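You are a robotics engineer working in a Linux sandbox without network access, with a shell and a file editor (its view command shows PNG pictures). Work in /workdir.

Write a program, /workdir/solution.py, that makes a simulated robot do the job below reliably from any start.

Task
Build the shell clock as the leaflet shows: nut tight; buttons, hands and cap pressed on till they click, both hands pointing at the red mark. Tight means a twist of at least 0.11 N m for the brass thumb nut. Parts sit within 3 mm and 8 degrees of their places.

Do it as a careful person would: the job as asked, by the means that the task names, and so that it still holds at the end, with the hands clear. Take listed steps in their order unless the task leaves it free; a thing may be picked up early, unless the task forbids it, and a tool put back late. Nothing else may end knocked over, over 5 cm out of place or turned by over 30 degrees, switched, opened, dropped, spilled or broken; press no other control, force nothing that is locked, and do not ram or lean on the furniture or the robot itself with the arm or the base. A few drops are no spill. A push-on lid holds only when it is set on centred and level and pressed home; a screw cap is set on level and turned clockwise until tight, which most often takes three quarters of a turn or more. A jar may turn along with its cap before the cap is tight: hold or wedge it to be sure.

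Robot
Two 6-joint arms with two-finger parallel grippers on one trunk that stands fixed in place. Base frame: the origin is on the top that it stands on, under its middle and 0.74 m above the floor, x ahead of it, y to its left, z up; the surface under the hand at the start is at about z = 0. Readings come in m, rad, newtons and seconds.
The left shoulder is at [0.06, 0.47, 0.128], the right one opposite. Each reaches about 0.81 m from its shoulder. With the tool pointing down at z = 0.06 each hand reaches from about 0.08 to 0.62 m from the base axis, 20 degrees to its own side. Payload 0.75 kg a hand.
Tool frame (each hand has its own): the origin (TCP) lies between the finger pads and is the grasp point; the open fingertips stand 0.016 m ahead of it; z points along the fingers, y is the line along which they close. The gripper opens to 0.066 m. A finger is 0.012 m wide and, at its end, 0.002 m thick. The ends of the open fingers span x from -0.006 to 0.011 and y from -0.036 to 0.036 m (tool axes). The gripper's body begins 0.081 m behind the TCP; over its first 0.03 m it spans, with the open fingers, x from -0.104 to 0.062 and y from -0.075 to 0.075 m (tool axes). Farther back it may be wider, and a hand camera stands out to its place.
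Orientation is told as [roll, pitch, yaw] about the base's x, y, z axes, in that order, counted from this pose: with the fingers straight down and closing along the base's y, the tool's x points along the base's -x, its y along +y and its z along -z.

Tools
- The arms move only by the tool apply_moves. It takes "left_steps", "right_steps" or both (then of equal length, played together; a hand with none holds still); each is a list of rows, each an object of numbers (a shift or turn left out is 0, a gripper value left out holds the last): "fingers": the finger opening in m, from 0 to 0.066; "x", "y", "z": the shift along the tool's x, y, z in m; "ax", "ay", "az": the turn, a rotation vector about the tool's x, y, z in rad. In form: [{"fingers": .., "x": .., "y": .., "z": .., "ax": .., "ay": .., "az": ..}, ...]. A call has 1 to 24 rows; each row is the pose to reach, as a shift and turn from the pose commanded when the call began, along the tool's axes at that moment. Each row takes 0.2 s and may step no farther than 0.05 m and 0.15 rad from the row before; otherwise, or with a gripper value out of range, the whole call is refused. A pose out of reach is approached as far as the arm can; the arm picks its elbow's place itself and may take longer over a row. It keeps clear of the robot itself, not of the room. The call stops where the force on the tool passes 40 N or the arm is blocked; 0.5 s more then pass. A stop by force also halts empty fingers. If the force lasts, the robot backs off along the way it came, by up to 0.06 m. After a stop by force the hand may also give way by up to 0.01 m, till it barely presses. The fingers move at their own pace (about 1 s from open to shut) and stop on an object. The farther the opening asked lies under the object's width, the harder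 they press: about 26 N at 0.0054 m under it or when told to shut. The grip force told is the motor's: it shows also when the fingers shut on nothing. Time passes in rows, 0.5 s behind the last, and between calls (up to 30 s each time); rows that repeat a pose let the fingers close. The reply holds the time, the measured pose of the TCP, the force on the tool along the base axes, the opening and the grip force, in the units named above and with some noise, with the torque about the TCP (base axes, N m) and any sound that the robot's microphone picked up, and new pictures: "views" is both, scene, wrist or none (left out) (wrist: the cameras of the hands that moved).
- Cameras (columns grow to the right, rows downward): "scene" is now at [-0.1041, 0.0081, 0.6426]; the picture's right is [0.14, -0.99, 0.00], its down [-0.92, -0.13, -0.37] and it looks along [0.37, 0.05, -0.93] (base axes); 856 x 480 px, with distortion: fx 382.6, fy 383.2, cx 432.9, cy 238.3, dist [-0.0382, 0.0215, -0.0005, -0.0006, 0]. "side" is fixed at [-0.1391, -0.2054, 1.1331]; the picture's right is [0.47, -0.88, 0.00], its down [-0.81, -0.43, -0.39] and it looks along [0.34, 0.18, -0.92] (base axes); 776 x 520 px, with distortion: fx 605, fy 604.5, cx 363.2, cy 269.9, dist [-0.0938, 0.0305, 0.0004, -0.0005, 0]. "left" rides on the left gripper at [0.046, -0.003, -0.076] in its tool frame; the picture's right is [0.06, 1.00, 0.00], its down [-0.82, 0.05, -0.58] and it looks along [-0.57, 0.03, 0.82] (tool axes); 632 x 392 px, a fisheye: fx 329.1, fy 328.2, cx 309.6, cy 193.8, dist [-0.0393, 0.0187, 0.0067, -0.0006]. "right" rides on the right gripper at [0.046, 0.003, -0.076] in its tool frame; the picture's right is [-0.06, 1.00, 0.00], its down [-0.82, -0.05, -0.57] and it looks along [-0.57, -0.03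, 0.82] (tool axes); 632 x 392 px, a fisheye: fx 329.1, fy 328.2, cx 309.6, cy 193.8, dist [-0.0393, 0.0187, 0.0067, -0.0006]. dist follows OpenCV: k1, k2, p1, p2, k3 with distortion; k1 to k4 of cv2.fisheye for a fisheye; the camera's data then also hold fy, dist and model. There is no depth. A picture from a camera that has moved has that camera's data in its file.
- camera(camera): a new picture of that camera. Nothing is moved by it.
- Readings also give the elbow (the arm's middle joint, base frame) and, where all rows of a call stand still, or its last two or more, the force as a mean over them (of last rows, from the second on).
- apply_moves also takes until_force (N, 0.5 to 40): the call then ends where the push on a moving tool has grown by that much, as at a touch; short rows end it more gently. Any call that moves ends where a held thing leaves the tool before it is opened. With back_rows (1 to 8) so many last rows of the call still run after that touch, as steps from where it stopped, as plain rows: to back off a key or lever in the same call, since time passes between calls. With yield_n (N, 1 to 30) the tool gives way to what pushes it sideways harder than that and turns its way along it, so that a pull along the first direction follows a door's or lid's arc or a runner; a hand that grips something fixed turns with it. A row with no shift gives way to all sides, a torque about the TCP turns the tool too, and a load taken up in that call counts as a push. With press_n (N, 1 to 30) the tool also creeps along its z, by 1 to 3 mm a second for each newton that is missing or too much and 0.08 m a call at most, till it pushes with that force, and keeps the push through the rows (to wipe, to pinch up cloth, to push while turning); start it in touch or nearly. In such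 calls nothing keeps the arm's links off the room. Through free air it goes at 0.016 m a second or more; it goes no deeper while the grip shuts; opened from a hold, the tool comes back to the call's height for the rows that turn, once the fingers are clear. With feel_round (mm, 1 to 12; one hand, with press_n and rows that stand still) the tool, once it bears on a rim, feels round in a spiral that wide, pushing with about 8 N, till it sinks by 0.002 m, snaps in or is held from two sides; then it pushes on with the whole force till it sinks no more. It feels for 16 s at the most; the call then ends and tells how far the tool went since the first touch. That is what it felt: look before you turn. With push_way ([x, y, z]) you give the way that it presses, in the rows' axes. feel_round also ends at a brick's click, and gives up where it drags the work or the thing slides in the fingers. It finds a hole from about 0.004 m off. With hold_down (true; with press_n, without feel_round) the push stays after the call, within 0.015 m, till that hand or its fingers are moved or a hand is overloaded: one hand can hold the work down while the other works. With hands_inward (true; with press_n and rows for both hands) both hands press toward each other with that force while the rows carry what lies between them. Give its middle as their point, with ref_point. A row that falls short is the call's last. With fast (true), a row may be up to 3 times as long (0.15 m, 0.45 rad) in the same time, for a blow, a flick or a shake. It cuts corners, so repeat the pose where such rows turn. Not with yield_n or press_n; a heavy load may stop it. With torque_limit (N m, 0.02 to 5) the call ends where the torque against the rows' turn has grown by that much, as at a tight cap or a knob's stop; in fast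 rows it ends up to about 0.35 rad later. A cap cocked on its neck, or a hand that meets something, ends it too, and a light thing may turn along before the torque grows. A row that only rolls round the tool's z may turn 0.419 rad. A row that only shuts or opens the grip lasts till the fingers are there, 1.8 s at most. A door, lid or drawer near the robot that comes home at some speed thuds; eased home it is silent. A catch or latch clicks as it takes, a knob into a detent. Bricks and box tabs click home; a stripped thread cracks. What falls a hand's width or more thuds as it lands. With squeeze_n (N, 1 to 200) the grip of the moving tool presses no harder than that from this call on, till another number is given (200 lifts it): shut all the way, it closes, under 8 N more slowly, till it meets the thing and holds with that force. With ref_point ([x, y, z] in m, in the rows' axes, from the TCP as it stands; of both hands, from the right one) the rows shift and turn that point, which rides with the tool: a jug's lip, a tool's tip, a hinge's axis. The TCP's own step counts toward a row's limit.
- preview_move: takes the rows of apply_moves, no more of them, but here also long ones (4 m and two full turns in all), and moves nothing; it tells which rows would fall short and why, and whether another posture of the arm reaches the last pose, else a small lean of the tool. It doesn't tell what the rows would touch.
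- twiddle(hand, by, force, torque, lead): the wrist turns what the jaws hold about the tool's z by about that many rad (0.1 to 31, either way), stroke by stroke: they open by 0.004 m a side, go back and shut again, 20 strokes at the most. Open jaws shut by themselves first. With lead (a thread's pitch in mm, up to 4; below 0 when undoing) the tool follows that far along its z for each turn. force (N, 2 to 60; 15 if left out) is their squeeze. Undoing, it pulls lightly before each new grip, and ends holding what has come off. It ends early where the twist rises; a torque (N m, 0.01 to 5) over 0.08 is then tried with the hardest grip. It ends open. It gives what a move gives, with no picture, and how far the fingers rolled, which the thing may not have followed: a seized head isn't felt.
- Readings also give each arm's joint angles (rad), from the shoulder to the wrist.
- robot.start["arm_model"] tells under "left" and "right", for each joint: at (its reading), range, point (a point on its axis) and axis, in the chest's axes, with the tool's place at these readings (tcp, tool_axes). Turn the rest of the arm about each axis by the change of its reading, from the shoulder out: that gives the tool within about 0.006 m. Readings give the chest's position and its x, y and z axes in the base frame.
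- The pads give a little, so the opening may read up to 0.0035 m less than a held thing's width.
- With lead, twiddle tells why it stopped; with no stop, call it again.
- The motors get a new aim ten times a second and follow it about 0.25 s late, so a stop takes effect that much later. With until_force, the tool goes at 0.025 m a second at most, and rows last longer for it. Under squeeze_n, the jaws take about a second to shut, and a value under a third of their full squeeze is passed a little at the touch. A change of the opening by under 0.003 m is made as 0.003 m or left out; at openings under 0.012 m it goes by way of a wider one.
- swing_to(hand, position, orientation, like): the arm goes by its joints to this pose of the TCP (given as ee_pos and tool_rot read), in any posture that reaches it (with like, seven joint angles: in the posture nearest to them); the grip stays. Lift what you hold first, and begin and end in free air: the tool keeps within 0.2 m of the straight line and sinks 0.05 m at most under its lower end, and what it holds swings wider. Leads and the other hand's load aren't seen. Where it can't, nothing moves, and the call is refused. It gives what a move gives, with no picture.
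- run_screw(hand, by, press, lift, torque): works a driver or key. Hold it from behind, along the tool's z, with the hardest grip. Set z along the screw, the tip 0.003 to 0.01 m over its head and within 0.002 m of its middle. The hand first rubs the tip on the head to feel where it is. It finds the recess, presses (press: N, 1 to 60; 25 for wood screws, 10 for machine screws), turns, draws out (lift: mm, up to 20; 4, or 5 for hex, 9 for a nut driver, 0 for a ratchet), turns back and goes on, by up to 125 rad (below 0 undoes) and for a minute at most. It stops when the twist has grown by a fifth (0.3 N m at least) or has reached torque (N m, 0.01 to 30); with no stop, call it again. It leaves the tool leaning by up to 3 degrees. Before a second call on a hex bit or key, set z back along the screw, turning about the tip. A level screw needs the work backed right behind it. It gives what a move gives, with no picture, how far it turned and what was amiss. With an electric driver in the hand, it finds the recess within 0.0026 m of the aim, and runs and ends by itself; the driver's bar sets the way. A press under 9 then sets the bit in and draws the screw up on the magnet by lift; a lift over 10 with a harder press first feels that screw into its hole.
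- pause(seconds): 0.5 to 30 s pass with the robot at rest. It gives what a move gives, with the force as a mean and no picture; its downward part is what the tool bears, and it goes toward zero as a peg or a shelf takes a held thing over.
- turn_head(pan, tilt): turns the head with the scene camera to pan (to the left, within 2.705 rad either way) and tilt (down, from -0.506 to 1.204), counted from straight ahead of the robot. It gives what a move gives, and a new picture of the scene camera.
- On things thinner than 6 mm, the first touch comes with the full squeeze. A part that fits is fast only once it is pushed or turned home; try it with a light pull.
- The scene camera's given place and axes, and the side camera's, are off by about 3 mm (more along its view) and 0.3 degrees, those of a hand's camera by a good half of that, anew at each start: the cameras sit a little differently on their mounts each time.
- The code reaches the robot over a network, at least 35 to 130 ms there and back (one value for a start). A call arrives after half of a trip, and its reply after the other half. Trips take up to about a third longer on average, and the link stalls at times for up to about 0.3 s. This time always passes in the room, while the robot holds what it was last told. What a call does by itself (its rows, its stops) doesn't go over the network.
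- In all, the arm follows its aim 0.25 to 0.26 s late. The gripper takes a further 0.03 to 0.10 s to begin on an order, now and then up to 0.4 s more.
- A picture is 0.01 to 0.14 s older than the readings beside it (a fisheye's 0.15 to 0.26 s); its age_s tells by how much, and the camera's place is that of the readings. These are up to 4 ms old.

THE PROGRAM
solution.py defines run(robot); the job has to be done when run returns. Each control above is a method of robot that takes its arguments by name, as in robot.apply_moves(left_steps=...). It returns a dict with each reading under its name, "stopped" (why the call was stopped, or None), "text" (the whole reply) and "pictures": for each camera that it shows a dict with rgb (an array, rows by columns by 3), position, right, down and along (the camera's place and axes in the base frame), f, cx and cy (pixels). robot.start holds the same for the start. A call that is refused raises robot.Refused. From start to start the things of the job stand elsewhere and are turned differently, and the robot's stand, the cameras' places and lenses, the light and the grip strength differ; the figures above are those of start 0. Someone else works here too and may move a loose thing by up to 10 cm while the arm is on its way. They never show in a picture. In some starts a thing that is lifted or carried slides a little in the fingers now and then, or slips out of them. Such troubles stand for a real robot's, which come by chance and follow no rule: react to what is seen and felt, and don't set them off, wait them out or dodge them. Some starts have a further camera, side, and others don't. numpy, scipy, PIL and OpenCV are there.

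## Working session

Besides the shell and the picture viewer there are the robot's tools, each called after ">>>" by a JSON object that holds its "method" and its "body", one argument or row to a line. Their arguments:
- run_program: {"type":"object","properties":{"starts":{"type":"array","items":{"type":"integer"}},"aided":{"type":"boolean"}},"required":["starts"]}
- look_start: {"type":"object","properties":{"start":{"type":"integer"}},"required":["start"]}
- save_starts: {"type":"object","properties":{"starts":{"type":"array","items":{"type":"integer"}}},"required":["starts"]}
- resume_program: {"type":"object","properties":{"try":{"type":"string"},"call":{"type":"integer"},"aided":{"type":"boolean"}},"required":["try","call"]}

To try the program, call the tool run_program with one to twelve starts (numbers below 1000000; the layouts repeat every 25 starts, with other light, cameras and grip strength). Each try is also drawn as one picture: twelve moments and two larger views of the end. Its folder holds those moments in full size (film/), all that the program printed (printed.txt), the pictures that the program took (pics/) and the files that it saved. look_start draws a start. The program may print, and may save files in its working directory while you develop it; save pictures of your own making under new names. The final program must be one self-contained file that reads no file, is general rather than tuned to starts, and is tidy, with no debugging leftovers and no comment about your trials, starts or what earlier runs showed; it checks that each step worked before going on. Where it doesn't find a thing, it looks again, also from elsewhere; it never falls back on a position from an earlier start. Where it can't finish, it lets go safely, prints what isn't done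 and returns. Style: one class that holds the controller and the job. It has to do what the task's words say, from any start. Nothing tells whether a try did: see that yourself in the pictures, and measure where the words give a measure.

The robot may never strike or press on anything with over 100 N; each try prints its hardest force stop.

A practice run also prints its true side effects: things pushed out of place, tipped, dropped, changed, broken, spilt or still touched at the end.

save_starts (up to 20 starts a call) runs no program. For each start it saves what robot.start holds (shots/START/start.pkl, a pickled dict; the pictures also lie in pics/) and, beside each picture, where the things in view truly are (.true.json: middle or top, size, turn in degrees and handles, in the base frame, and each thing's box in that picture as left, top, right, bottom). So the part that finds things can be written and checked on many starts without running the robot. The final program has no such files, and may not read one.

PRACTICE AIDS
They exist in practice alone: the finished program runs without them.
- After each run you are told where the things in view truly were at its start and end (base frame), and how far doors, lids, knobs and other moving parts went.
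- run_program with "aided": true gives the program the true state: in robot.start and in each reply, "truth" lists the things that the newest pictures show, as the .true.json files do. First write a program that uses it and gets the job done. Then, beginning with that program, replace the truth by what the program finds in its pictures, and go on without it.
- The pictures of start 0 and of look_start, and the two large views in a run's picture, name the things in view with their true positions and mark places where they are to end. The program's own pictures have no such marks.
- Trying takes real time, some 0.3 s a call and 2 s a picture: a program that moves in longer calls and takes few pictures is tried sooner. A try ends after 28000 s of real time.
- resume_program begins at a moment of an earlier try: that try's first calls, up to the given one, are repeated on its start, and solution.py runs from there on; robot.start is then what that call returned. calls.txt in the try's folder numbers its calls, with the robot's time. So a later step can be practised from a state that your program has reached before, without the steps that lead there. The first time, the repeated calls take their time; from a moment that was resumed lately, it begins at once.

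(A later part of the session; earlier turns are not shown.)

>>> {"method": "run_program", "body": {
  "starts": [75,51,52,55,63,41,42,48],
  "aided": true
}}

```text
start 75: the program ran to its end; ended at 1497 s after 772 calls; force stops 0; side effects: none; picture: runs/025_start75/film.png
truly, at the start (base frame, m): clock face middle [0.182, 0.026, 0.049], turned 0.0 degrees; cork washer middle [0.146, -0.206, 0.022], turned 90.0 degrees; drilled sand dollar middle [0.246, -0.206, 0.024], turned 90.0 degrees; starfish button middle [0.195, 0.343, 0.019], turned -175.0 degrees; scallop button middle [0.349, 0.351, 0.02], turned -116.0 degrees; scallop button middle [0.206, 0.174, 0.02], turned -90.0 degrees; scallop button middle [0.361, 0.174, 0.02], turned -90.0 degrees; cockle button middle [0.286, 0.174, 0.021], turned -90.0 degrees; cockle button middle [0.041, 0.238, 0.009], turned 135.0 degrees; cockle button middle [0.265, 0.3, 0.021], turned 21.0 degrees; cockle button middle [0.342, 0.247, 0.021], turned 27.0 degrees; sea glass button middle [0.031, 0.174, 0.009], turned 125.0 degrees; sea glass button middle [0.276, 0.359, 0.021], turned -16.0 degrees; sea glass button middle [0.206, 0.244, 0.021], turned -90.0 degrees; sea glass button middle [0.092, 0.354, 0.021], turned 146.0 degrees; brass thumb nut middle [0.327, -0.158, 0.016], turned 25.0 degrees
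truly, at the end (base frame, m): clock face middle [0.176, 0.022, 0.049], turned -3.0 degrees; cork washer middle [0.176, 0.022, 0.044], turned 94.0 degrees; drilled sand dollar middle [0.176, 0.023, 0.049], turned 101.0 degrees; starfish button middle [0.18, 0.111, 0.049], turned 153.0 degrees; scallop button middle [0.087, 0.027, 0.05], turned -89.0 degrees; scallop button middle [0.172, -0.067, 0.05], turned -108.0 degrees; scallop button middle [0.265, 0.018, 0.05], turned -78.0 degrees; cockle button middle [0.135, 0.101, 0.051], turned -168.0 degrees; cockle button middle [0.224, 0.097, 0.051], turned -138.0 degrees; cockle button middle [0.128, -0.053, 0.051], turned 2.0 degrees; cockle button middle [0.217, -0.057, 0.051], turned -66.0 degrees; sea glass button middle [0.255, 0.063, 0.051], turned 151.0 degrees; sea glass button middle [0.097, -0.018, 0.051], turned -4.0 degrees; sea glass button middle [0.251, -0.026, 0.051], turned -123.0 degrees; sea glass button middle [0.101, 0.07, 0.051], turned -129.0 degrees; brass thumb nut middle [0.176, 0.022, 0.057], turned 28.0 degrees
done 18 calls 772 t 1496.5 cpu 86

start 51: the program ran to its end; ended at 1761 s after 963 calls; force stops 0; side effects: none; picture: runs/025_start51/film.png
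truly, at the start (base frame, m): clock face middle [0.346, 0.044, 0.049], turned -90.0 degrees; cork washer middle [0.246, -0.156, 0.022], turned 90.0 degrees; drilled sand dollar middle [0.346, -0.156, 0.024], turned 90.0 degrees; starfish button middle [0.306, 0.364, 0.019], turned -90.0 degrees; scallop button middle [0.439, 0.392, 0.02], turned 76.0 degrees; scallop button middle [0.307, 0.225, 0.02], turned 2.0 degrees; scallop button middle [0.418, 0.271, 0.02], turned -90.0 degrees; cockle button middle [0.386, 0.224, 0.021], turned -90.0 degrees; cockle button middle [0.181, 0.311, 0.021], turned -168.0 degrees; cockle button middle [0.373, 0.351, 0.021], turned 81.0 degrees; cockle button middle [0.505, 0.357, 0.021], turned -91.0 degrees; sea glass button middle [0.179, 0.231, 0.021], turned -15.0 degrees; sea glass button middle [0.386, 0.409, 0.021], turned 54.0 degrees; sea glass button middle [0.319, 0.311, 0.021], turned -62.0 degrees; sea glass button middle [0.195, 0.405, 0.021], turned -156.0 degrees; brass thumb nut middle [0.414, -0.101, 0.016], turned -45.0 degrees
truly, at the end (base frame, m): clock face middle [0.336, 0.06, 0.049], turned -91.0 degrees; cork washer middle [0.335, 0.06, 0.044], turned 80.0 degrees; drilled sand dollar middle [0.335, 0.061, 0.049], turned 104.0 degrees; starfish button middle [0.425, 0.059, 0.049], turned -104.0 degrees; scallop button middle [0.247, 0.061, 0.05], turned 31.0 degrees; scallop button middle [0.337, 0.149, 0.05], turned -29.0 degrees; scallop button middle [0.334, -0.029, 0.05], turned -119.0 degrees; cockle button middle [0.258, 0.017, 0.051], turned -90.0 degrees; cockle button middle [0.259, 0.106, 0.051], turned 162.0 degrees; cockle button middle [0.412, 0.015, 0.051], turned 65.0 degrees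; cockle button middle [0.413, 0.104, 0.051], turned -151.0 degrees; sea glass button middle [0.29, -0.016, 0.051], turned -15.0 degrees; sea glass button middle [0.292, 0.138, 0.051], turned 84.0 degrees; sea glass button middle [0.379, -0.017, 0.051], turned -31.0 degrees; sea glass button middle [0.381, 0.137, 0.051], turned -171.0 degrees; brass thumb nut middle [0.336, 0.06, 0.057], turned 20.0 degrees
done 18 calls 963 t 1761.4 cpu 109

start 52: the program ran to its end; ended at 1511 s after 824 calls; force stops 0; side effects: none; picture: runs/025_start52/film.png
truly, at the start (base frame, m): clock face middle [0.296, 0.044, 0.049], turned -90.0 degrees; cork washer middle [0.196, -0.156, 0.022], turned 90.0 degrees; drilled sand dollar middle [0.296, -0.156, 0.024], turned 90.0 degrees; starfish button middle [0.242, 0.401, 0.019], turned -126.0 degrees; scallop button middle [0.414, 0.37, 0.02], turned 141.0 degrees; scallop button middle [0.256, 0.224, 0.02], turned -90.0 degrees; scallop button middle [0.406, 0.261, 0.02], turned 172.0 degrees; cockle button middle [0.336, 0.224, 0.021], turned -90.0 degrees; cockle button middle [0.183, 0.33, 0.021], turned 163.0 degrees; cockle button middle [0.336, 0.294, 0.021], turned -90.0 degrees; cockle button middle [0.411, 0.294, 0.021], turned -90.0 degrees; sea glass button middle [0.082, 0.226, 0.009], turned -148.0 degrees; sea glass button middle [0.341, 0.41, 0.021], turned 45.0 degrees; sea glass button middle [0.258, 0.304, 0.021], turned 50.0 degrees; sea glass button middle [0.184, 0.404, 0.021], turned 92.0 degrees; brass thumb nut middle [0.365, -0.113, 0.016], turned -58.0 degrees
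truly, at the end (base frame, m): clock face middle [0.285, 0.054, 0.049], turned -92.0 degrees; cork washer middle [0.285, 0.054, 0.044], turned -156.0 degrees; drilled sand dollar middle [0.285, 0.055, 0.049], turned 96.0 degrees; starfish button middle [0.374, 0.05, 0.049], turned -158.0 degrees; scallop button middle [0.289, 0.143, 0.05], turned 94.0 degrees; scallop button middle [0.282, -0.035, 0.05], turned -107.0 degrees; scallop button middle [0.196, 0.057, 0.05], turned -176.0 degrees; cockle button middle [0.206, 0.012, 0.051], turned -122.0 degrees; cockle button middle [0.364, 0.095, 0.051], turned 162.0 degrees; cockle button middle [0.21, 0.101, 0.051], turned -121.0 degrees; cockle button middle [0.36, 0.006, 0.051], turned -123.0 degrees; sea glass button middle [0.327, -0.025, 0.051], turned -59.0 degrees; sea glass button middle [0.238, -0.022, 0.051], turned -3.0 degrees; sea glass button middle [0.244, 0.132, 0.051], turned 94.0 degrees; sea glass button middle [0.333, 0.129, 0.051], turned 75.0 degrees; brass thumb nut middle [0.285, 0.054, 0.057], turned -43.0 degrees
done 18 calls 824 t 1510.9 cpu 76

start 55: the program ran to its end; ended at 1568 s after 820 calls; force stops 0; side effects: none; picture: runs/025_start55/film.png
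truly, at the start (base frame, m): clock face middle [0.352, -0.069, 0.049], turned -98.0 degrees; cork washer middle [0.246, -0.256, 0.022], turned 90.0 degrees; drilled sand dollar middle [0.346, -0.256, 0.024], turned 90.0 degrees; starfish button middle [0.271, 0.298, 0.019], turned 140.0 degrees; scallop button middle [0.536, 0.265, 0.008], turned -95.0 degrees; scallop button middle [0.318, 0.152, 0.02], turned -170.0 degrees; scallop button middle [0.5, 0.192, 0.02], turned 135.0 degrees; cockle button middle [0.386, 0.124, 0.021], turned -90.0 degrees; cockle button middle [0.231, 0.194, 0.021], turned -90.0 degrees; cockle button middle [0.386, 0.194, 0.021], turned -90.0 degrees; cockle button middle [0.461, 0.194, 0.021], turned -90.0 degrees; sea glass button middle [0.22, 0.103, 0.021], turned -161.0 degrees; sea glass button middle [0.35, 0.309, 0.021], turned 134.0 degrees; sea glass button middle [0.306, 0.194, 0.021], turned -90.0 degrees; sea glass button middle [0.199, 0.26, 0.021], turned -134.0 degrees; brass thumb nut middle [0.309, -0.313, 0.016], turned 0.0 degrees
truly, at the end (base frame, m): clock face middle [0.344, -0.074, 0.049], turned -100.0 degrees; cork washer middle [0.344, -0.074, 0.044], turned 37.0 degrees; drilled sand dollar middle [0.343, -0.073, 0.049], turned 51.0 degrees; starfish button middle [0.431, -0.088, 0.049], turned 85.0 degrees; scallop button middle [0.256, -0.059, 0.05], turned -147.0 degrees; scallop button middle [0.329, -0.161, 0.05], turned 161.0 degrees; scallop button middle [0.358, 0.014, 0.05], turned 66.0 degrees; cockle button middle [0.275, -0.017, 0.051], turned -115.0 degrees; cockle button middle [0.26, -0.105, 0.051], turned -100.0 degrees; cockle button middle [0.412, -0.13, 0.051], turned -143.0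 degrees; cockle button middle [0.427, -0.042, 0.051], turned -114.0 degrees; sea glass button middle [0.375, -0.157, 0.051], turned 159.0 degrees; sea glass button middle [0.4, -0.005, 0.051], turned 109.0 degrees; sea glass button middle [0.313, 0.01, 0.051], turned -55.0 degrees; sea glass button middle [0.287, -0.142, 0.051], turned -130.0 degrees; brass thumb nut middle [0.344, -0.074, 0.057], turned 14.0 degrees
done 18 calls 820 t 1568.5 cpu 102

start 63: the program ran to its end; ended at 1568 s after 801 calls; force stops 0; side effects: none; picture: runs/025_start63/film.png
truly, at the start (base frame, m): clock face middle [0.308, -0.015, 0.049], turned 3.0 degrees; cork washer middle [0.246, -0.256, 0.022], turned 90.0 degrees; drilled sand dollar middle [0.346, -0.256, 0.024], turned 90.0 degrees; starfish button middle [0.318, 0.31, 0.019], turned -36.0 degrees; scallop button middle [0.468, 0.305, 0.02], turned 66.0 degrees; scallop button middle [0.306, 0.124, 0.02], turned -90.0 degrees; scallop button middle [0.452, 0.182, 0.02], turned 6.0 degrees; cockle button middle [0.386, 0.124, 0.021], turned -90.0 degrees; cockle button middle [0.231, 0.194, 0.021], turned -90.0 degrees; cockle button middle [0.352, 0.206, 0.021], turned -109.0 degrees; cockle button middle [0.538, 0.229, 0.009], turned 86.0 degrees; sea glass button middle [0.231, 0.124, 0.021], turned -90.0 degrees; sea glass button middle [0.393, 0.308, 0.021], turned -58.0 degrees; sea glass button middle [0.306, 0.194, 0.021], turned -90.0 degrees; sea glass button middle [0.239, 0.308, 0.021], turned -7.0 degrees; brass thumb nut middle [0.44, -0.296, 0.016], turned 58.0 degrees
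truly, at the end (base frame, m): clock face middle [0.305, -0.013, 0.049], turned 2.0 degrees; cork washer middle [0.305, -0.014, 0.044], turned 165.0 degrees; drilled sand dollar middle [0.305, -0.014, 0.049], turned -180.0 degrees; starfish button middle [0.303, 0.076, 0.049], turned -66.0 degrees; scallop button middle [0.216, -0.016, 0.05], turned 7.0 degrees; scallop button middle [0.308, -0.102, 0.05], turned -104.0 degrees; scallop button middle [0.394, -0.011, 0.05], turned -24.0 degrees; cockle button middle [0.352, -0.089, 0.051], turned -162.0 degrees; cockle button middle [0.263, -0.091, 0.051], turned -88.0 degrees; cockle button middle [0.348, 0.065, 0.051], turned -137.0 degrees; cockle button middle [0.258, 0.063, 0.051], turned 12.0 degrees; sea glass button middle [0.381, 0.034, 0.051], turned -89.0 degrees; sea glass button middle [0.229, -0.06, 0.051], turned -102.0 degrees; sea glass button middle [0.227, 0.029, 0.051], turned -149.0 degrees; sea glass button middle [0.383, -0.055, 0.051], turned -37.0 degrees; brass thumb nut middle [0.305, -0.013, 0.057], turned 59.0 degrees
done 18 calls 801 t 1567.8 cpu 94

start 41: the program ran to its end; ended at 1940 s after 882 calls; force stops 0; side effects: none; picture: runs/025_start41/film.png
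truly, at the start (base frame, m): clock face middle [0.296, -0.056, 0.049], turned -90.0 degrees; cork washer middle [0.196, -0.256, 0.022], turned 90.0 degrees; drilled sand dollar middle [0.296, -0.256, 0.024], turned 90.0 degrees; starfish button middle [0.228, 0.312, 0.019], turned 77.0 degrees; scallop button middle [0.435, 0.307, 0.02], turned 34.0 degrees; scallop button middle [0.256, 0.124, 0.02], turned -90.0 degrees; scallop button middle [0.387, 0.116, 0.02], turned -121.0 degrees; cockle button middle [0.336, 0.124, 0.021], turned -90.0 degrees; cockle button middle [0.166, 0.219, 0.021], turned -91.0 degrees; cockle button middle [0.339, 0.214, 0.021], turned 129.0 degrees; cockle button middle [0.429, 0.214, 0.021], turned -153.0 degrees; sea glass button middle [0.103, 0.162, 0.009], turned -134.0 degrees; sea glass button middle [0.3, 0.308, 0.021], turned -150.0 degrees; sea glass button middle [0.256, 0.194, 0.021], turned -90.0 degrees; sea glass button middle [0.181, 0.264, 0.021], turned -90.0 degrees; brass thumb nut middle [0.379, -0.188, 0.016], turned 128.0 degrees
truly, at the end (base frame, m): clock face middle [0.293, -0.059, 0.049], turned -90.0 degrees; cork washer middle [0.293, -0.06, 0.044], turned 84.0 degrees; drilled sand dollar middle [0.293, -0.059, 0.049], turned 104.0 degrees; starfish button middle [0.382, -0.059, 0.049], turned 62.0 degrees; scallop button middle [0.294, 0.03, 0.05], turned 4.0 degrees; scallop button middle [0.293, -0.148, 0.05], turned -103.0 degrees; scallop button middle [0.204, -0.059, 0.05], turned -135.0 degrees; cockle button middle [0.216, -0.014, 0.051], turned -120.0 degrees; cockle button middle [0.37, -0.104, 0.051], turned -152.0 degrees; cockle button middle [0.216, -0.103, 0.051], turned 98.0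 degrees; cockle button middle [0.37, -0.015, 0.051], turned 177.0 degrees; sea glass button middle [0.248, -0.136, 0.051], turned 0.0 degrees; sea glass button middle [0.338, 0.018, 0.051], turned 179.0 degrees; sea glass button middle [0.249, 0.018, 0.051], turned -150.0 degrees; sea glass button middle [0.337, -0.136, 0.051], turned -135.0 degrees; brass thumb nut middle [0.293, -0.059, 0.057], turned 123.0 degrees
Not done: hour hand 
Not done: minute hand 
Not done: cap 
done 15 calls 882 t 1940.2 cpu 285

start 42: the program ran to its end; ended at 1522 s after 806 calls; force stops 0; side effects: none; picture: runs/025_start42/film.png
truly, at the start (base frame, m): clock face middle [0.346, 0.044, 0.049], turned -90.0 degrees; cork washer middle [0.246, -0.156, 0.022], turned 90.0 degrees; drilled sand dollar middle [0.346, -0.156, 0.024], turned 90.0 degrees; starfish button middle [0.306, 0.364, 0.019], turned -90.0 degrees; scallop button middle [0.5, 0.363, 0.02], turned 113.0 degrees; scallop button middle [0.304, 0.218, 0.02], turned 46.0 degrees; scallop button middle [0.461, 0.224, 0.02], turned -90.0 degrees; cockle button middle [0.391, 0.208, 0.021], turned 125.0 degrees; cockle button middle [0.188, 0.306, 0.021], turned -167.0 degrees; cockle button middle [0.347, 0.307, 0.021], turned -87.0 degrees; cockle button middle [0.461, 0.294, 0.021], turned -90.0 degrees; sea glass button middle [0.158, 0.192, 0.009], turned -48.0 degrees; sea glass button middle [0.395, 0.367, 0.021], turned 32.0 degrees; sea glass button middle [0.306, 0.294, 0.021], turned -90.0 degrees; sea glass button middle [0.183, 0.374, 0.021], turned 2.0 degrees; brass thumb nut middle [0.394, -0.114, 0.016], turned 31.0 degrees
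truly, at the end (base frame, m): clock face middle [0.339, 0.05, 0.049], turned -92.0 degrees; cork washer middle [0.338, 0.05, 0.044], turned -12.0 degrees; drilled sand dollar middle [0.339, 0.05, 0.049], turned 10.0 degrees; starfish button middle [0.428, 0.047, 0.049], turned -91.0 degrees; scallop button middle [0.342, 0.139, 0.05], turned 80.0 degrees; scallop button middle [0.336, -0.039, 0.05], turned 30.0 degrees; scallop button middle [0.25, 0.053, 0.05], turned -77.0 degrees; cockle button middle [0.26, 0.008, 0.051], turned 108.0 degrees; cockle button middle [0.264, 0.097, 0.051], turned 176.0 degrees; cockle button middle [0.418, 0.092, 0.051], turned -120.0 degrees; cockle button middle [0.415, 0.003, 0.051], turned -121.0 degrees; sea glass button middle [0.292, -0.025, 0.051], turned -95.0 degrees; sea glass button middle [0.381, -0.029, 0.051], turned -60.0 degrees; sea glass button middle [0.297, 0.129, 0.051], turned -62.0 degrees; sea glass button middle [0.386, 0.125, 0.051], turned 0.0 degrees; brass thumb nut middle [0.339, 0.05, 0.057], turned 46.0 degrees
done 18 calls 806 t 1522.4 cpu 80

start 48: the program ran to its end; ended at 1431 s after 746 calls; force stops 0; side effects: none; picture: runs/025_start48/film.png
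truly, at the start (base frame, m): clock face middle [0.296, -0.006, 0.049], turned -90.0 degrees; cork washer middle [0.196, -0.206, 0.022], turned 90.0 degrees; drilled sand dollar middle [0.296, -0.206, 0.024], turned 90.0 degrees; starfish button middle [0.216, 0.342, 0.019], turned 113.0 degrees; scallop button middle [0.367, 0.357, 0.02], turned -2.0 degrees; scallop button middle [0.256, 0.174, 0.02], turned -90.0 degrees; scallop button middle [0.416, 0.158, 0.02], turned 49.0 degrees; cockle button middle [0.336, 0.174, 0.021], turned -90.0 degrees; cockle button middle [0.185, 0.288, 0.021], turned 4.0 degrees; cockle button middle [0.342, 0.244, 0.021], turned 6.0 degrees; cockle button middle [0.459, 0.257, 0.021], turned 78.0 degrees; sea glass button middle [0.143, 0.199, 0.021], turned 121.0 degrees; sea glass button middle [0.301, 0.307, 0.021], turned -102.0 degrees; sea glass button middle [0.27, 0.25, 0.021], turned 99.0 degrees; sea glass button middle [0.135, 0.337, 0.021], turned 177.0 degrees; brass thumb nut middle [0.339, -0.202, 0.016], turned 49.0 degrees
truly, at the end (base frame, m): clock face middle [0.287, -0.005, 0.049], turned -89.0 degrees; cork washer middle [0.287, -0.006, 0.044], turned 83.0 degrees; drilled sand dollar middle [0.287, -0.005, 0.049], turned 105.0 degrees; starfish button middle [0.376, -0.004, 0.049], turned 98.0 degrees; scallop button middle [0.198, -0.006, 0.05], turned -62.0 degrees; scallop button middle [0.288, -0.094, 0.05], turned -91.0 degrees; scallop button middle [0.285, 0.084, 0.05], turned 139.0 degrees; cockle button middle [0.21, -0.051, 0.051], turned -120.0 degrees; cockle button middle [0.209, 0.038, 0.051], turned -12.0 degrees; cockle button middle [0.364, -0.049, 0.051], turned -22.0 degrees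; cockle button middle [0.363, 0.04, 0.051], turned 106.0 degrees; sea glass button middle [0.332, -0.082, 0.051], turned 90.0 degrees; sea glass button middle [0.241, 0.071, 0.051], turned 152.0 degrees; sea glass button middle [0.243, -0.083, 0.051], turned 86.0 degrees; sea glass button middle [0.33, 0.072, 0.051], turned 178.0 degrees; brass thumb nut middle [0.287, -0.005, 0.057], turned 55.0 degrees
done 18 calls 746 t 1430.6 cpu 74
```

```bash
cd /workdir; ls runs | tail -30
```

```text
018_start8
019_start25
019_start32
019_start39
019_start49
020_start25
020_start49
021_start36
021_start45
021_start50
021_start57
022_start18
022_start33
022_start8
023_start33
023_start8
024_start29
024_start40
024_start43
024_start53
024_start58
024_start74
025_start41
025_start42
025_start48
025_start51
025_start52
025_start55
025_start63
025_start75
```

```bash
cd /workdir; for d in runs/025_*; do echo == $d; grep -n "STEP.*False\|TEXT\|NOTE final\|press_top ->\|shift_face ->\|search ->\|pick -> False\|inspect -> False\|Traceback" $d/log.txt | cut -c1-200 | head -30; done
```

```text
== runs/025_start41
59:  58 TEXT ['heard: snap']
75:  69 inspect -> False
76:  69 STEP ('scallop', 3) False
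107:  99 TEXT ['heard: snap']
152: 133 TEXT ['heard: snap']
197: 164 TEXT ['heard: snap']
232: 191 STEP ('cockle', 1) False
263: 216 TEXT ['heard: snap']
319: 258 TEXT ['heard: snap']
374: 296 TEXT ['heard: snap']
439: 343 TEXT ['heard: snap']
474: 369 STEP ('sea glass', 2) False
504: 395 TEXT ['heard: snap']
551: 434 TEXT ['heard: snap']
594: 467 TEXT ['heard: snap']
637: 500 TEXT ['heard: snap']
875: 686 TEXT ['stopped in row 8 (right hand): the torque grew by the amount asked; the commanded pose is now the measured one']
897: 706 TEXT ['stopped in row 5 (right hand): the torque grew by the amount asked; the commanded pose is now the measured one']
922: 722 pick -> False
923: 722 STEP ('hour hand', None) False
931: 729 pick -> False
932: 729 STEP ('hour hand', None) False
940: 736 pick -> False
941: 736 STEP ('hour hand', None) False
949: 743 pick -> False
950: 743 STEP ('hour hand', None) False
958: 751 pick -> False
959: 751 STEP ('hour hand', None) False
970: 760 pick -> False
971: 760 STEP ('hour hand', None) False
== runs/025_start42
17:  21 inspect -> False
18:  21 STEP ('starfish', 12) False
52:  51 TEXT ['heard: snap']
96:  84 TEXT ['heard: snap']
146: 118 TEXT ['heard: snap']
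187: 147 TEXT ['heard: snap']
236: 184 TEXT ['heard: snap']
278: 213 TEXT ['heard: snap']
320: 241 TEXT ['heard: snap']
363: 271 TEXT ['heard: snap']
408: 305 TEXT ['heard: snap']
451: 336 TEXT ['heard: snap']
494: 369 TEXT ['heard: snap']
536: 397 TEXT ['heard: snap']
688: 506 STEP ('nut', None) False
825: 634 TEXT ['stopped in row 6 (left hand): the torque grew by the amount asked; the commanded pose is now the measured one']
868: 666 STEP ('hour hand', None) False
909: 699 TEXT ['heard: snap']
991: 754 TEXT ['heard: snap']
1046: 790 TEXT ['heard: snap']
1068: 798 NOTE final hour hand [-0.5  0.4  1.6 12.5  6.0  3.7]
1083: 799 NOTE final minute hand [ -1.3   1.0  -1.7  -2.5  -5.8 -44.3]
1088: 800 NOTE final cap [ -0.2  -0.2   0.3 -17.6  -5.5   0.0]
1099: 803 NOTE final hour hand [-0.8 -0.2  2.1 -8.7 28.2  1.6]
1114: 804 NOTE final minute hand [ -1.1  -0.5   6.8  18.0  69.2 -10.9]
1119: 805 NOTE final cap [ -0.1  -0.1   0.5   2.8 -20.6   0.0]
== runs/025_start48
45:  47 TEXT ['heard: snap']
93:  81 TEXT ['heard: snap']
109:  90 inspect -> False
110:  90 STEP ('scallop', 6) False
142: 116 TEXT ['heard: snap']
184: 146 TEXT ['heard: snap']
229: 180 TEXT ['heard: snap']
272: 209 TEXT ['heard: snap']
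315: 237 TEXT ['heard: snap']
331: 246 inspect -> False
332: 246 STEP ('cockle', 11) False
363: 272 TEXT ['heard: snap']
413: 309 TEXT ['heard: snap']
463: 348 TEXT ['heard: snap']
504: 379 TEXT ['heard: snap']
546: 410 TEXT ['heard: snap']
794: 607 TEXT ['stopped in row 8 (right hand): the torque grew by the amount asked; the commanded pose is now the measured one']
857: 654 TEXT ['heard: snap']
916: 696 TEXT ['heard: snap']
972: 729 TEXT ['heard: snap']
995: 737 NOTE final hour hand [ -0.5  -0.7   0.5 -39.0  25.1   7.4]
1010: 738 NOTE final minute hand [ -0.4  -0.5   0.1 -31.4 -43.5 -20.6]
1015: 739 NOTE final cap [ 0.0  0.0 -0.3 16.3 -2.8 -0.0]
1026: 742 NOTE final hour hand [  0.1  -0.8   0.3 -25.9 -21.0   0.7]
1041: 743 NOTE final minute hand [ -0.5  -0.6  -0.1 -18.5 -68.9 -23.9]
1046: 744 NOTE final cap [-0.0  0.2 -0.9 20.3 12.2 -0.0]
== runs/025_start51
46:  45 TEXT ['heard: snap']
62:  54 inspect -> False
63:  54 STEP ('scallop', 3) False
68:  59 inspect -> False
69:  59 STEP ('scallop', 3) False
74:  64 inspect -> False
75:  64 STEP ('scallop', 3) False
111:  97 TEXT ['heard: snap']
127: 106 inspect -> False
128: 106 STEP ('scallop', 6) False
133: 111 inspect -> False
134: 111 STEP ('scallop', 6) False
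167: 139 TEXT ['heard: snap']
212: 195 search -> None
241: 218 TEXT ['heard: snap']
302: 266 TEXT ['heard: snap']
345: 298 TEXT ['heard: snap']
390: 331 TEXT ['heard: snap']
433: 361 TEXT ['heard: snap']
482: 400 TEXT ['heard: snap']
524: 430 TEXT ['heard: snap']
565: 459 TEXT ['heard: snap']
608: 489 TEXT ['heard: snap']
750: 587 STEP ('nut', None) False
886: 711 TEXT ['stopped in row 3 (left hand): the torque grew by the amount asked; the commanded pose is now the measured one']
943: 752 TEXT ['heard: snap']
1096: 873 STEP ('minute hand', None) False
1136: 904 TEXT ['heard: snap']
1197: 947 TEXT ['heard: snap']
1219: 955 NOTE final hour hand [-0.6  0.9  3.9 43.1 20.0  4.1]
== runs/025_start52
45:  45 TEXT ['heard: snap']
103:  89 TEXT ['heard: snap']
148: 120 TEXT ['heard: snap']
192: 148 TEXT ['heard: snap']
241: 182 TEXT ['heard: snap']
320: 235 TEXT ['heard: snap']
361: 264 TEXT ['heard: snap']
405: 293 TEXT ['heard: snap']
452: 329 TEXT ['heard: snap']
506: 367 TEXT ['heard: snap']
547: 394 TEXT ['heard: snap']
589: 422 TEXT ['heard: snap']
617: 442 pick -> False
618: 442 STEP ('washer', None) False
760: 546 STEP ('nut', None) False
900: 675 TEXT ['stopped in row 16 (left hand): the torque grew by the amount asked; the commanded pose is now the measured one']
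966: 725 TEXT ['heard: snap']
1032: 773 TEXT ['heard: snap']
1085: 808 TEXT ['heard: snap']
1107: 816 NOTE final hour hand [-0.6  0.6  2.6 42.2 10.4  2.9]
1122: 817 NOTE final minute hand [-1.2  1.3 -0.9 -0.9 -2.9 -3.4]
1127: 818 NOTE final cap [  0.0  -0.2   0.3 -28.9  -6.5  -0.0]
1138: 821 NOTE final hour hand [ -0.9  -0.1   2.1 -18.8  23.8  -8.3]
1153: 822 NOTE final minute hand [-1.0 -0.3  6.2 10.9 57.1 24.2]
1158: 823 NOTE final cap [ -0.1   0.0   0.9   4.3 -30.5   0.0]
== runs/025_start55
35:  39 STEP ('starfish', 12) False
67:  68 TEXT ['heard: snap']
83:  77 inspect -> False
84:  77 STEP ('scallop', 3) False
117: 106 TEXT ['heard: snap']
164: 142 TEXT ['heard: snap']
215: 181 TEXT ['heard: snap']
250: 208 STEP ('cockle', 1) False
282: 236 TEXT ['heard: snap']
334: 275 TEXT ['heard: snap']
377: 306 TEXT ['heard: snap']
431: 345 TEXT ['heard: snap']
474: 377 TEXT ['heard: snap']
509: 403 STEP ('sea glass', 4) False
540: 433 TEXT ['heard: snap']
583: 464 TEXT ['heard: snap']
629: 499 TEXT ['heard: snap']
873: 692 TEXT ['stopped in row 5 (right hand): the torque grew by the amount asked; the commanded pose is now the measured one']
932: 737 TEXT ['heard: snap']
986: 773 TEXT ['heard: snap']
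1038: 803 TEXT ['heard: snap']
1060: 811 NOTE final hour hand [ -0.6  -0.7   2.1 -34.5   8.0   0.2]
1075: 812 NOTE final minute hand [ -0.6  -1.2   4.4 -23.5  66.8   7.7]
1080: 813 NOTE final cap [ 0.2  0.4 -2.2 54.2  1.1 -0.0]
1091: 816 NOTE final hour hand [ -1.1   0.0   9.8 -49.1   0.5 -88.2]
1106: 817 NOTE final minute hand [ -0.4  -0.9   3.2 -59.0 -31.5 -14.2]
1111: 818 NOTE final cap [-0.2  0.3 -1.0 37.1 24.8 -0.0]
== runs/025_start63
40:  41 TEXT ['heard: snap']
82:  71 TEXT ['heard: snap']
136: 110 TEXT ['heard: snap']
176: 139 TEXT ['heard: snap']
218: 168 TEXT ['heard: snap']
252: 194 STEP ('cockle', 5) False
257: 201 inspect -> False
258: 201 STEP ('cockle', 5) False
289: 230 TEXT ['heard: snap']
331: 260 TEXT ['heard: snap']
356: 277 pick -> False
357: 277 STEP ('cockle', 11) False
370: 290 pick -> False
371: 290 STEP ('cockle', 11) False
411: 329 TEXT ['heard: snap']
453: 355 TEXT ['heard: snap']
507: 398 TEXT ['heard: snap']
549: 430 TEXT ['heard: snap']
591: 459 TEXT ['heard: snap']
832: 647 TEXT ['stopped in row 5 (right hand): the torque grew by the amount asked; the commanded pose is now the measured one']
853: 666 TEXT ['stopped in row 2 (right hand): the torque grew by the amount asked; the commanded pose is now the measured one']
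909: 707 TEXT ['heard: snap']
966: 746 TEXT ['heard: snap']
1026: 784 TEXT ['heard: snap']
1048: 792 NOTE final hour hand [-0.5  0.5  0.8 22.2 27.9 -8.2]
1063: 793 NOTE final minute hand [ -0.1   0.2  -0.8   3.7 -12.7   0.3]
1068: 794 NOTE final cap [  0.1  -0.0  -0.1 -26.6  -8.2   0.0]
1079: 797 NOTE final hour hand [ -0.6  -0.1   0.4 -35.4  28.2  -4.4]
1094: 798 NOTE final minute hand [  1.0  -0.4   3.2 -46.3  44.9   5.2]
1099: 799 NOTE final cap [ -0.1   0.2   0.0   2.1 -22.5   0.0]
== runs/025_start75
41:  44 TEXT ['heard: snap']
84:  72 TEXT ['heard: snap']
128: 106 TEXT ['heard: snap']
171: 136 TEXT ['heard: snap']
216: 170 TEXT ['heard: snap']
263: 203 TEXT ['heard: snap']
304: 233 TEXT ['heard: snap']
348: 262 TEXT ['heard: snap']
389: 292 TEXT ['heard: snap']
431: 322 TEXT ['heard: snap']
477: 358 TEXT ['heard: snap']
494: 367 inspect -> False
495: 367 STEP ('sea glass', 10) False
525: 392 TEXT ['heard: snap']
775: 591 TEXT ['stopped in row 5 (right hand): the torque grew by the amount asked; the commanded pose is now the measured one']
797: 610 TEXT ['stopped in row 2 (right hand): the torque grew by the amount asked; the commanded pose is now the measured one']
835: 640 STEP ('hour hand', None) False
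880: 674 TEXT ['heard: snap']
900: 683 inspect -> False
901: 683 STEP ('minute hand', None) False
952: 724 TEXT ['heard: snap']
1006: 756 TEXT ['heard: snap']
1028: 764 NOTE final hour hand [ 0.3 -0.1  0.3  6.4 -8.9 17.3]
1043: 765 NOTE final minute hand [  1.4   0.2  -3.8 -15.6  -7.1 -13.8]
1048: 766 NOTE final cap [ -0.3  -0.0  -0.7 -25.3  29.0  -0.0]
1059: 769 NOTE final hour hand [  0.1   0.8   1.3  45.3 -11.3  10.3]
1074: 770 NOTE final minute hand [ -0.5   0.5   0.3  62.3 -59.9  21.9]
1079: 771 NOTE final cap [ -0.0   0.8   3.0 -35.0   2.3   0.0]
```

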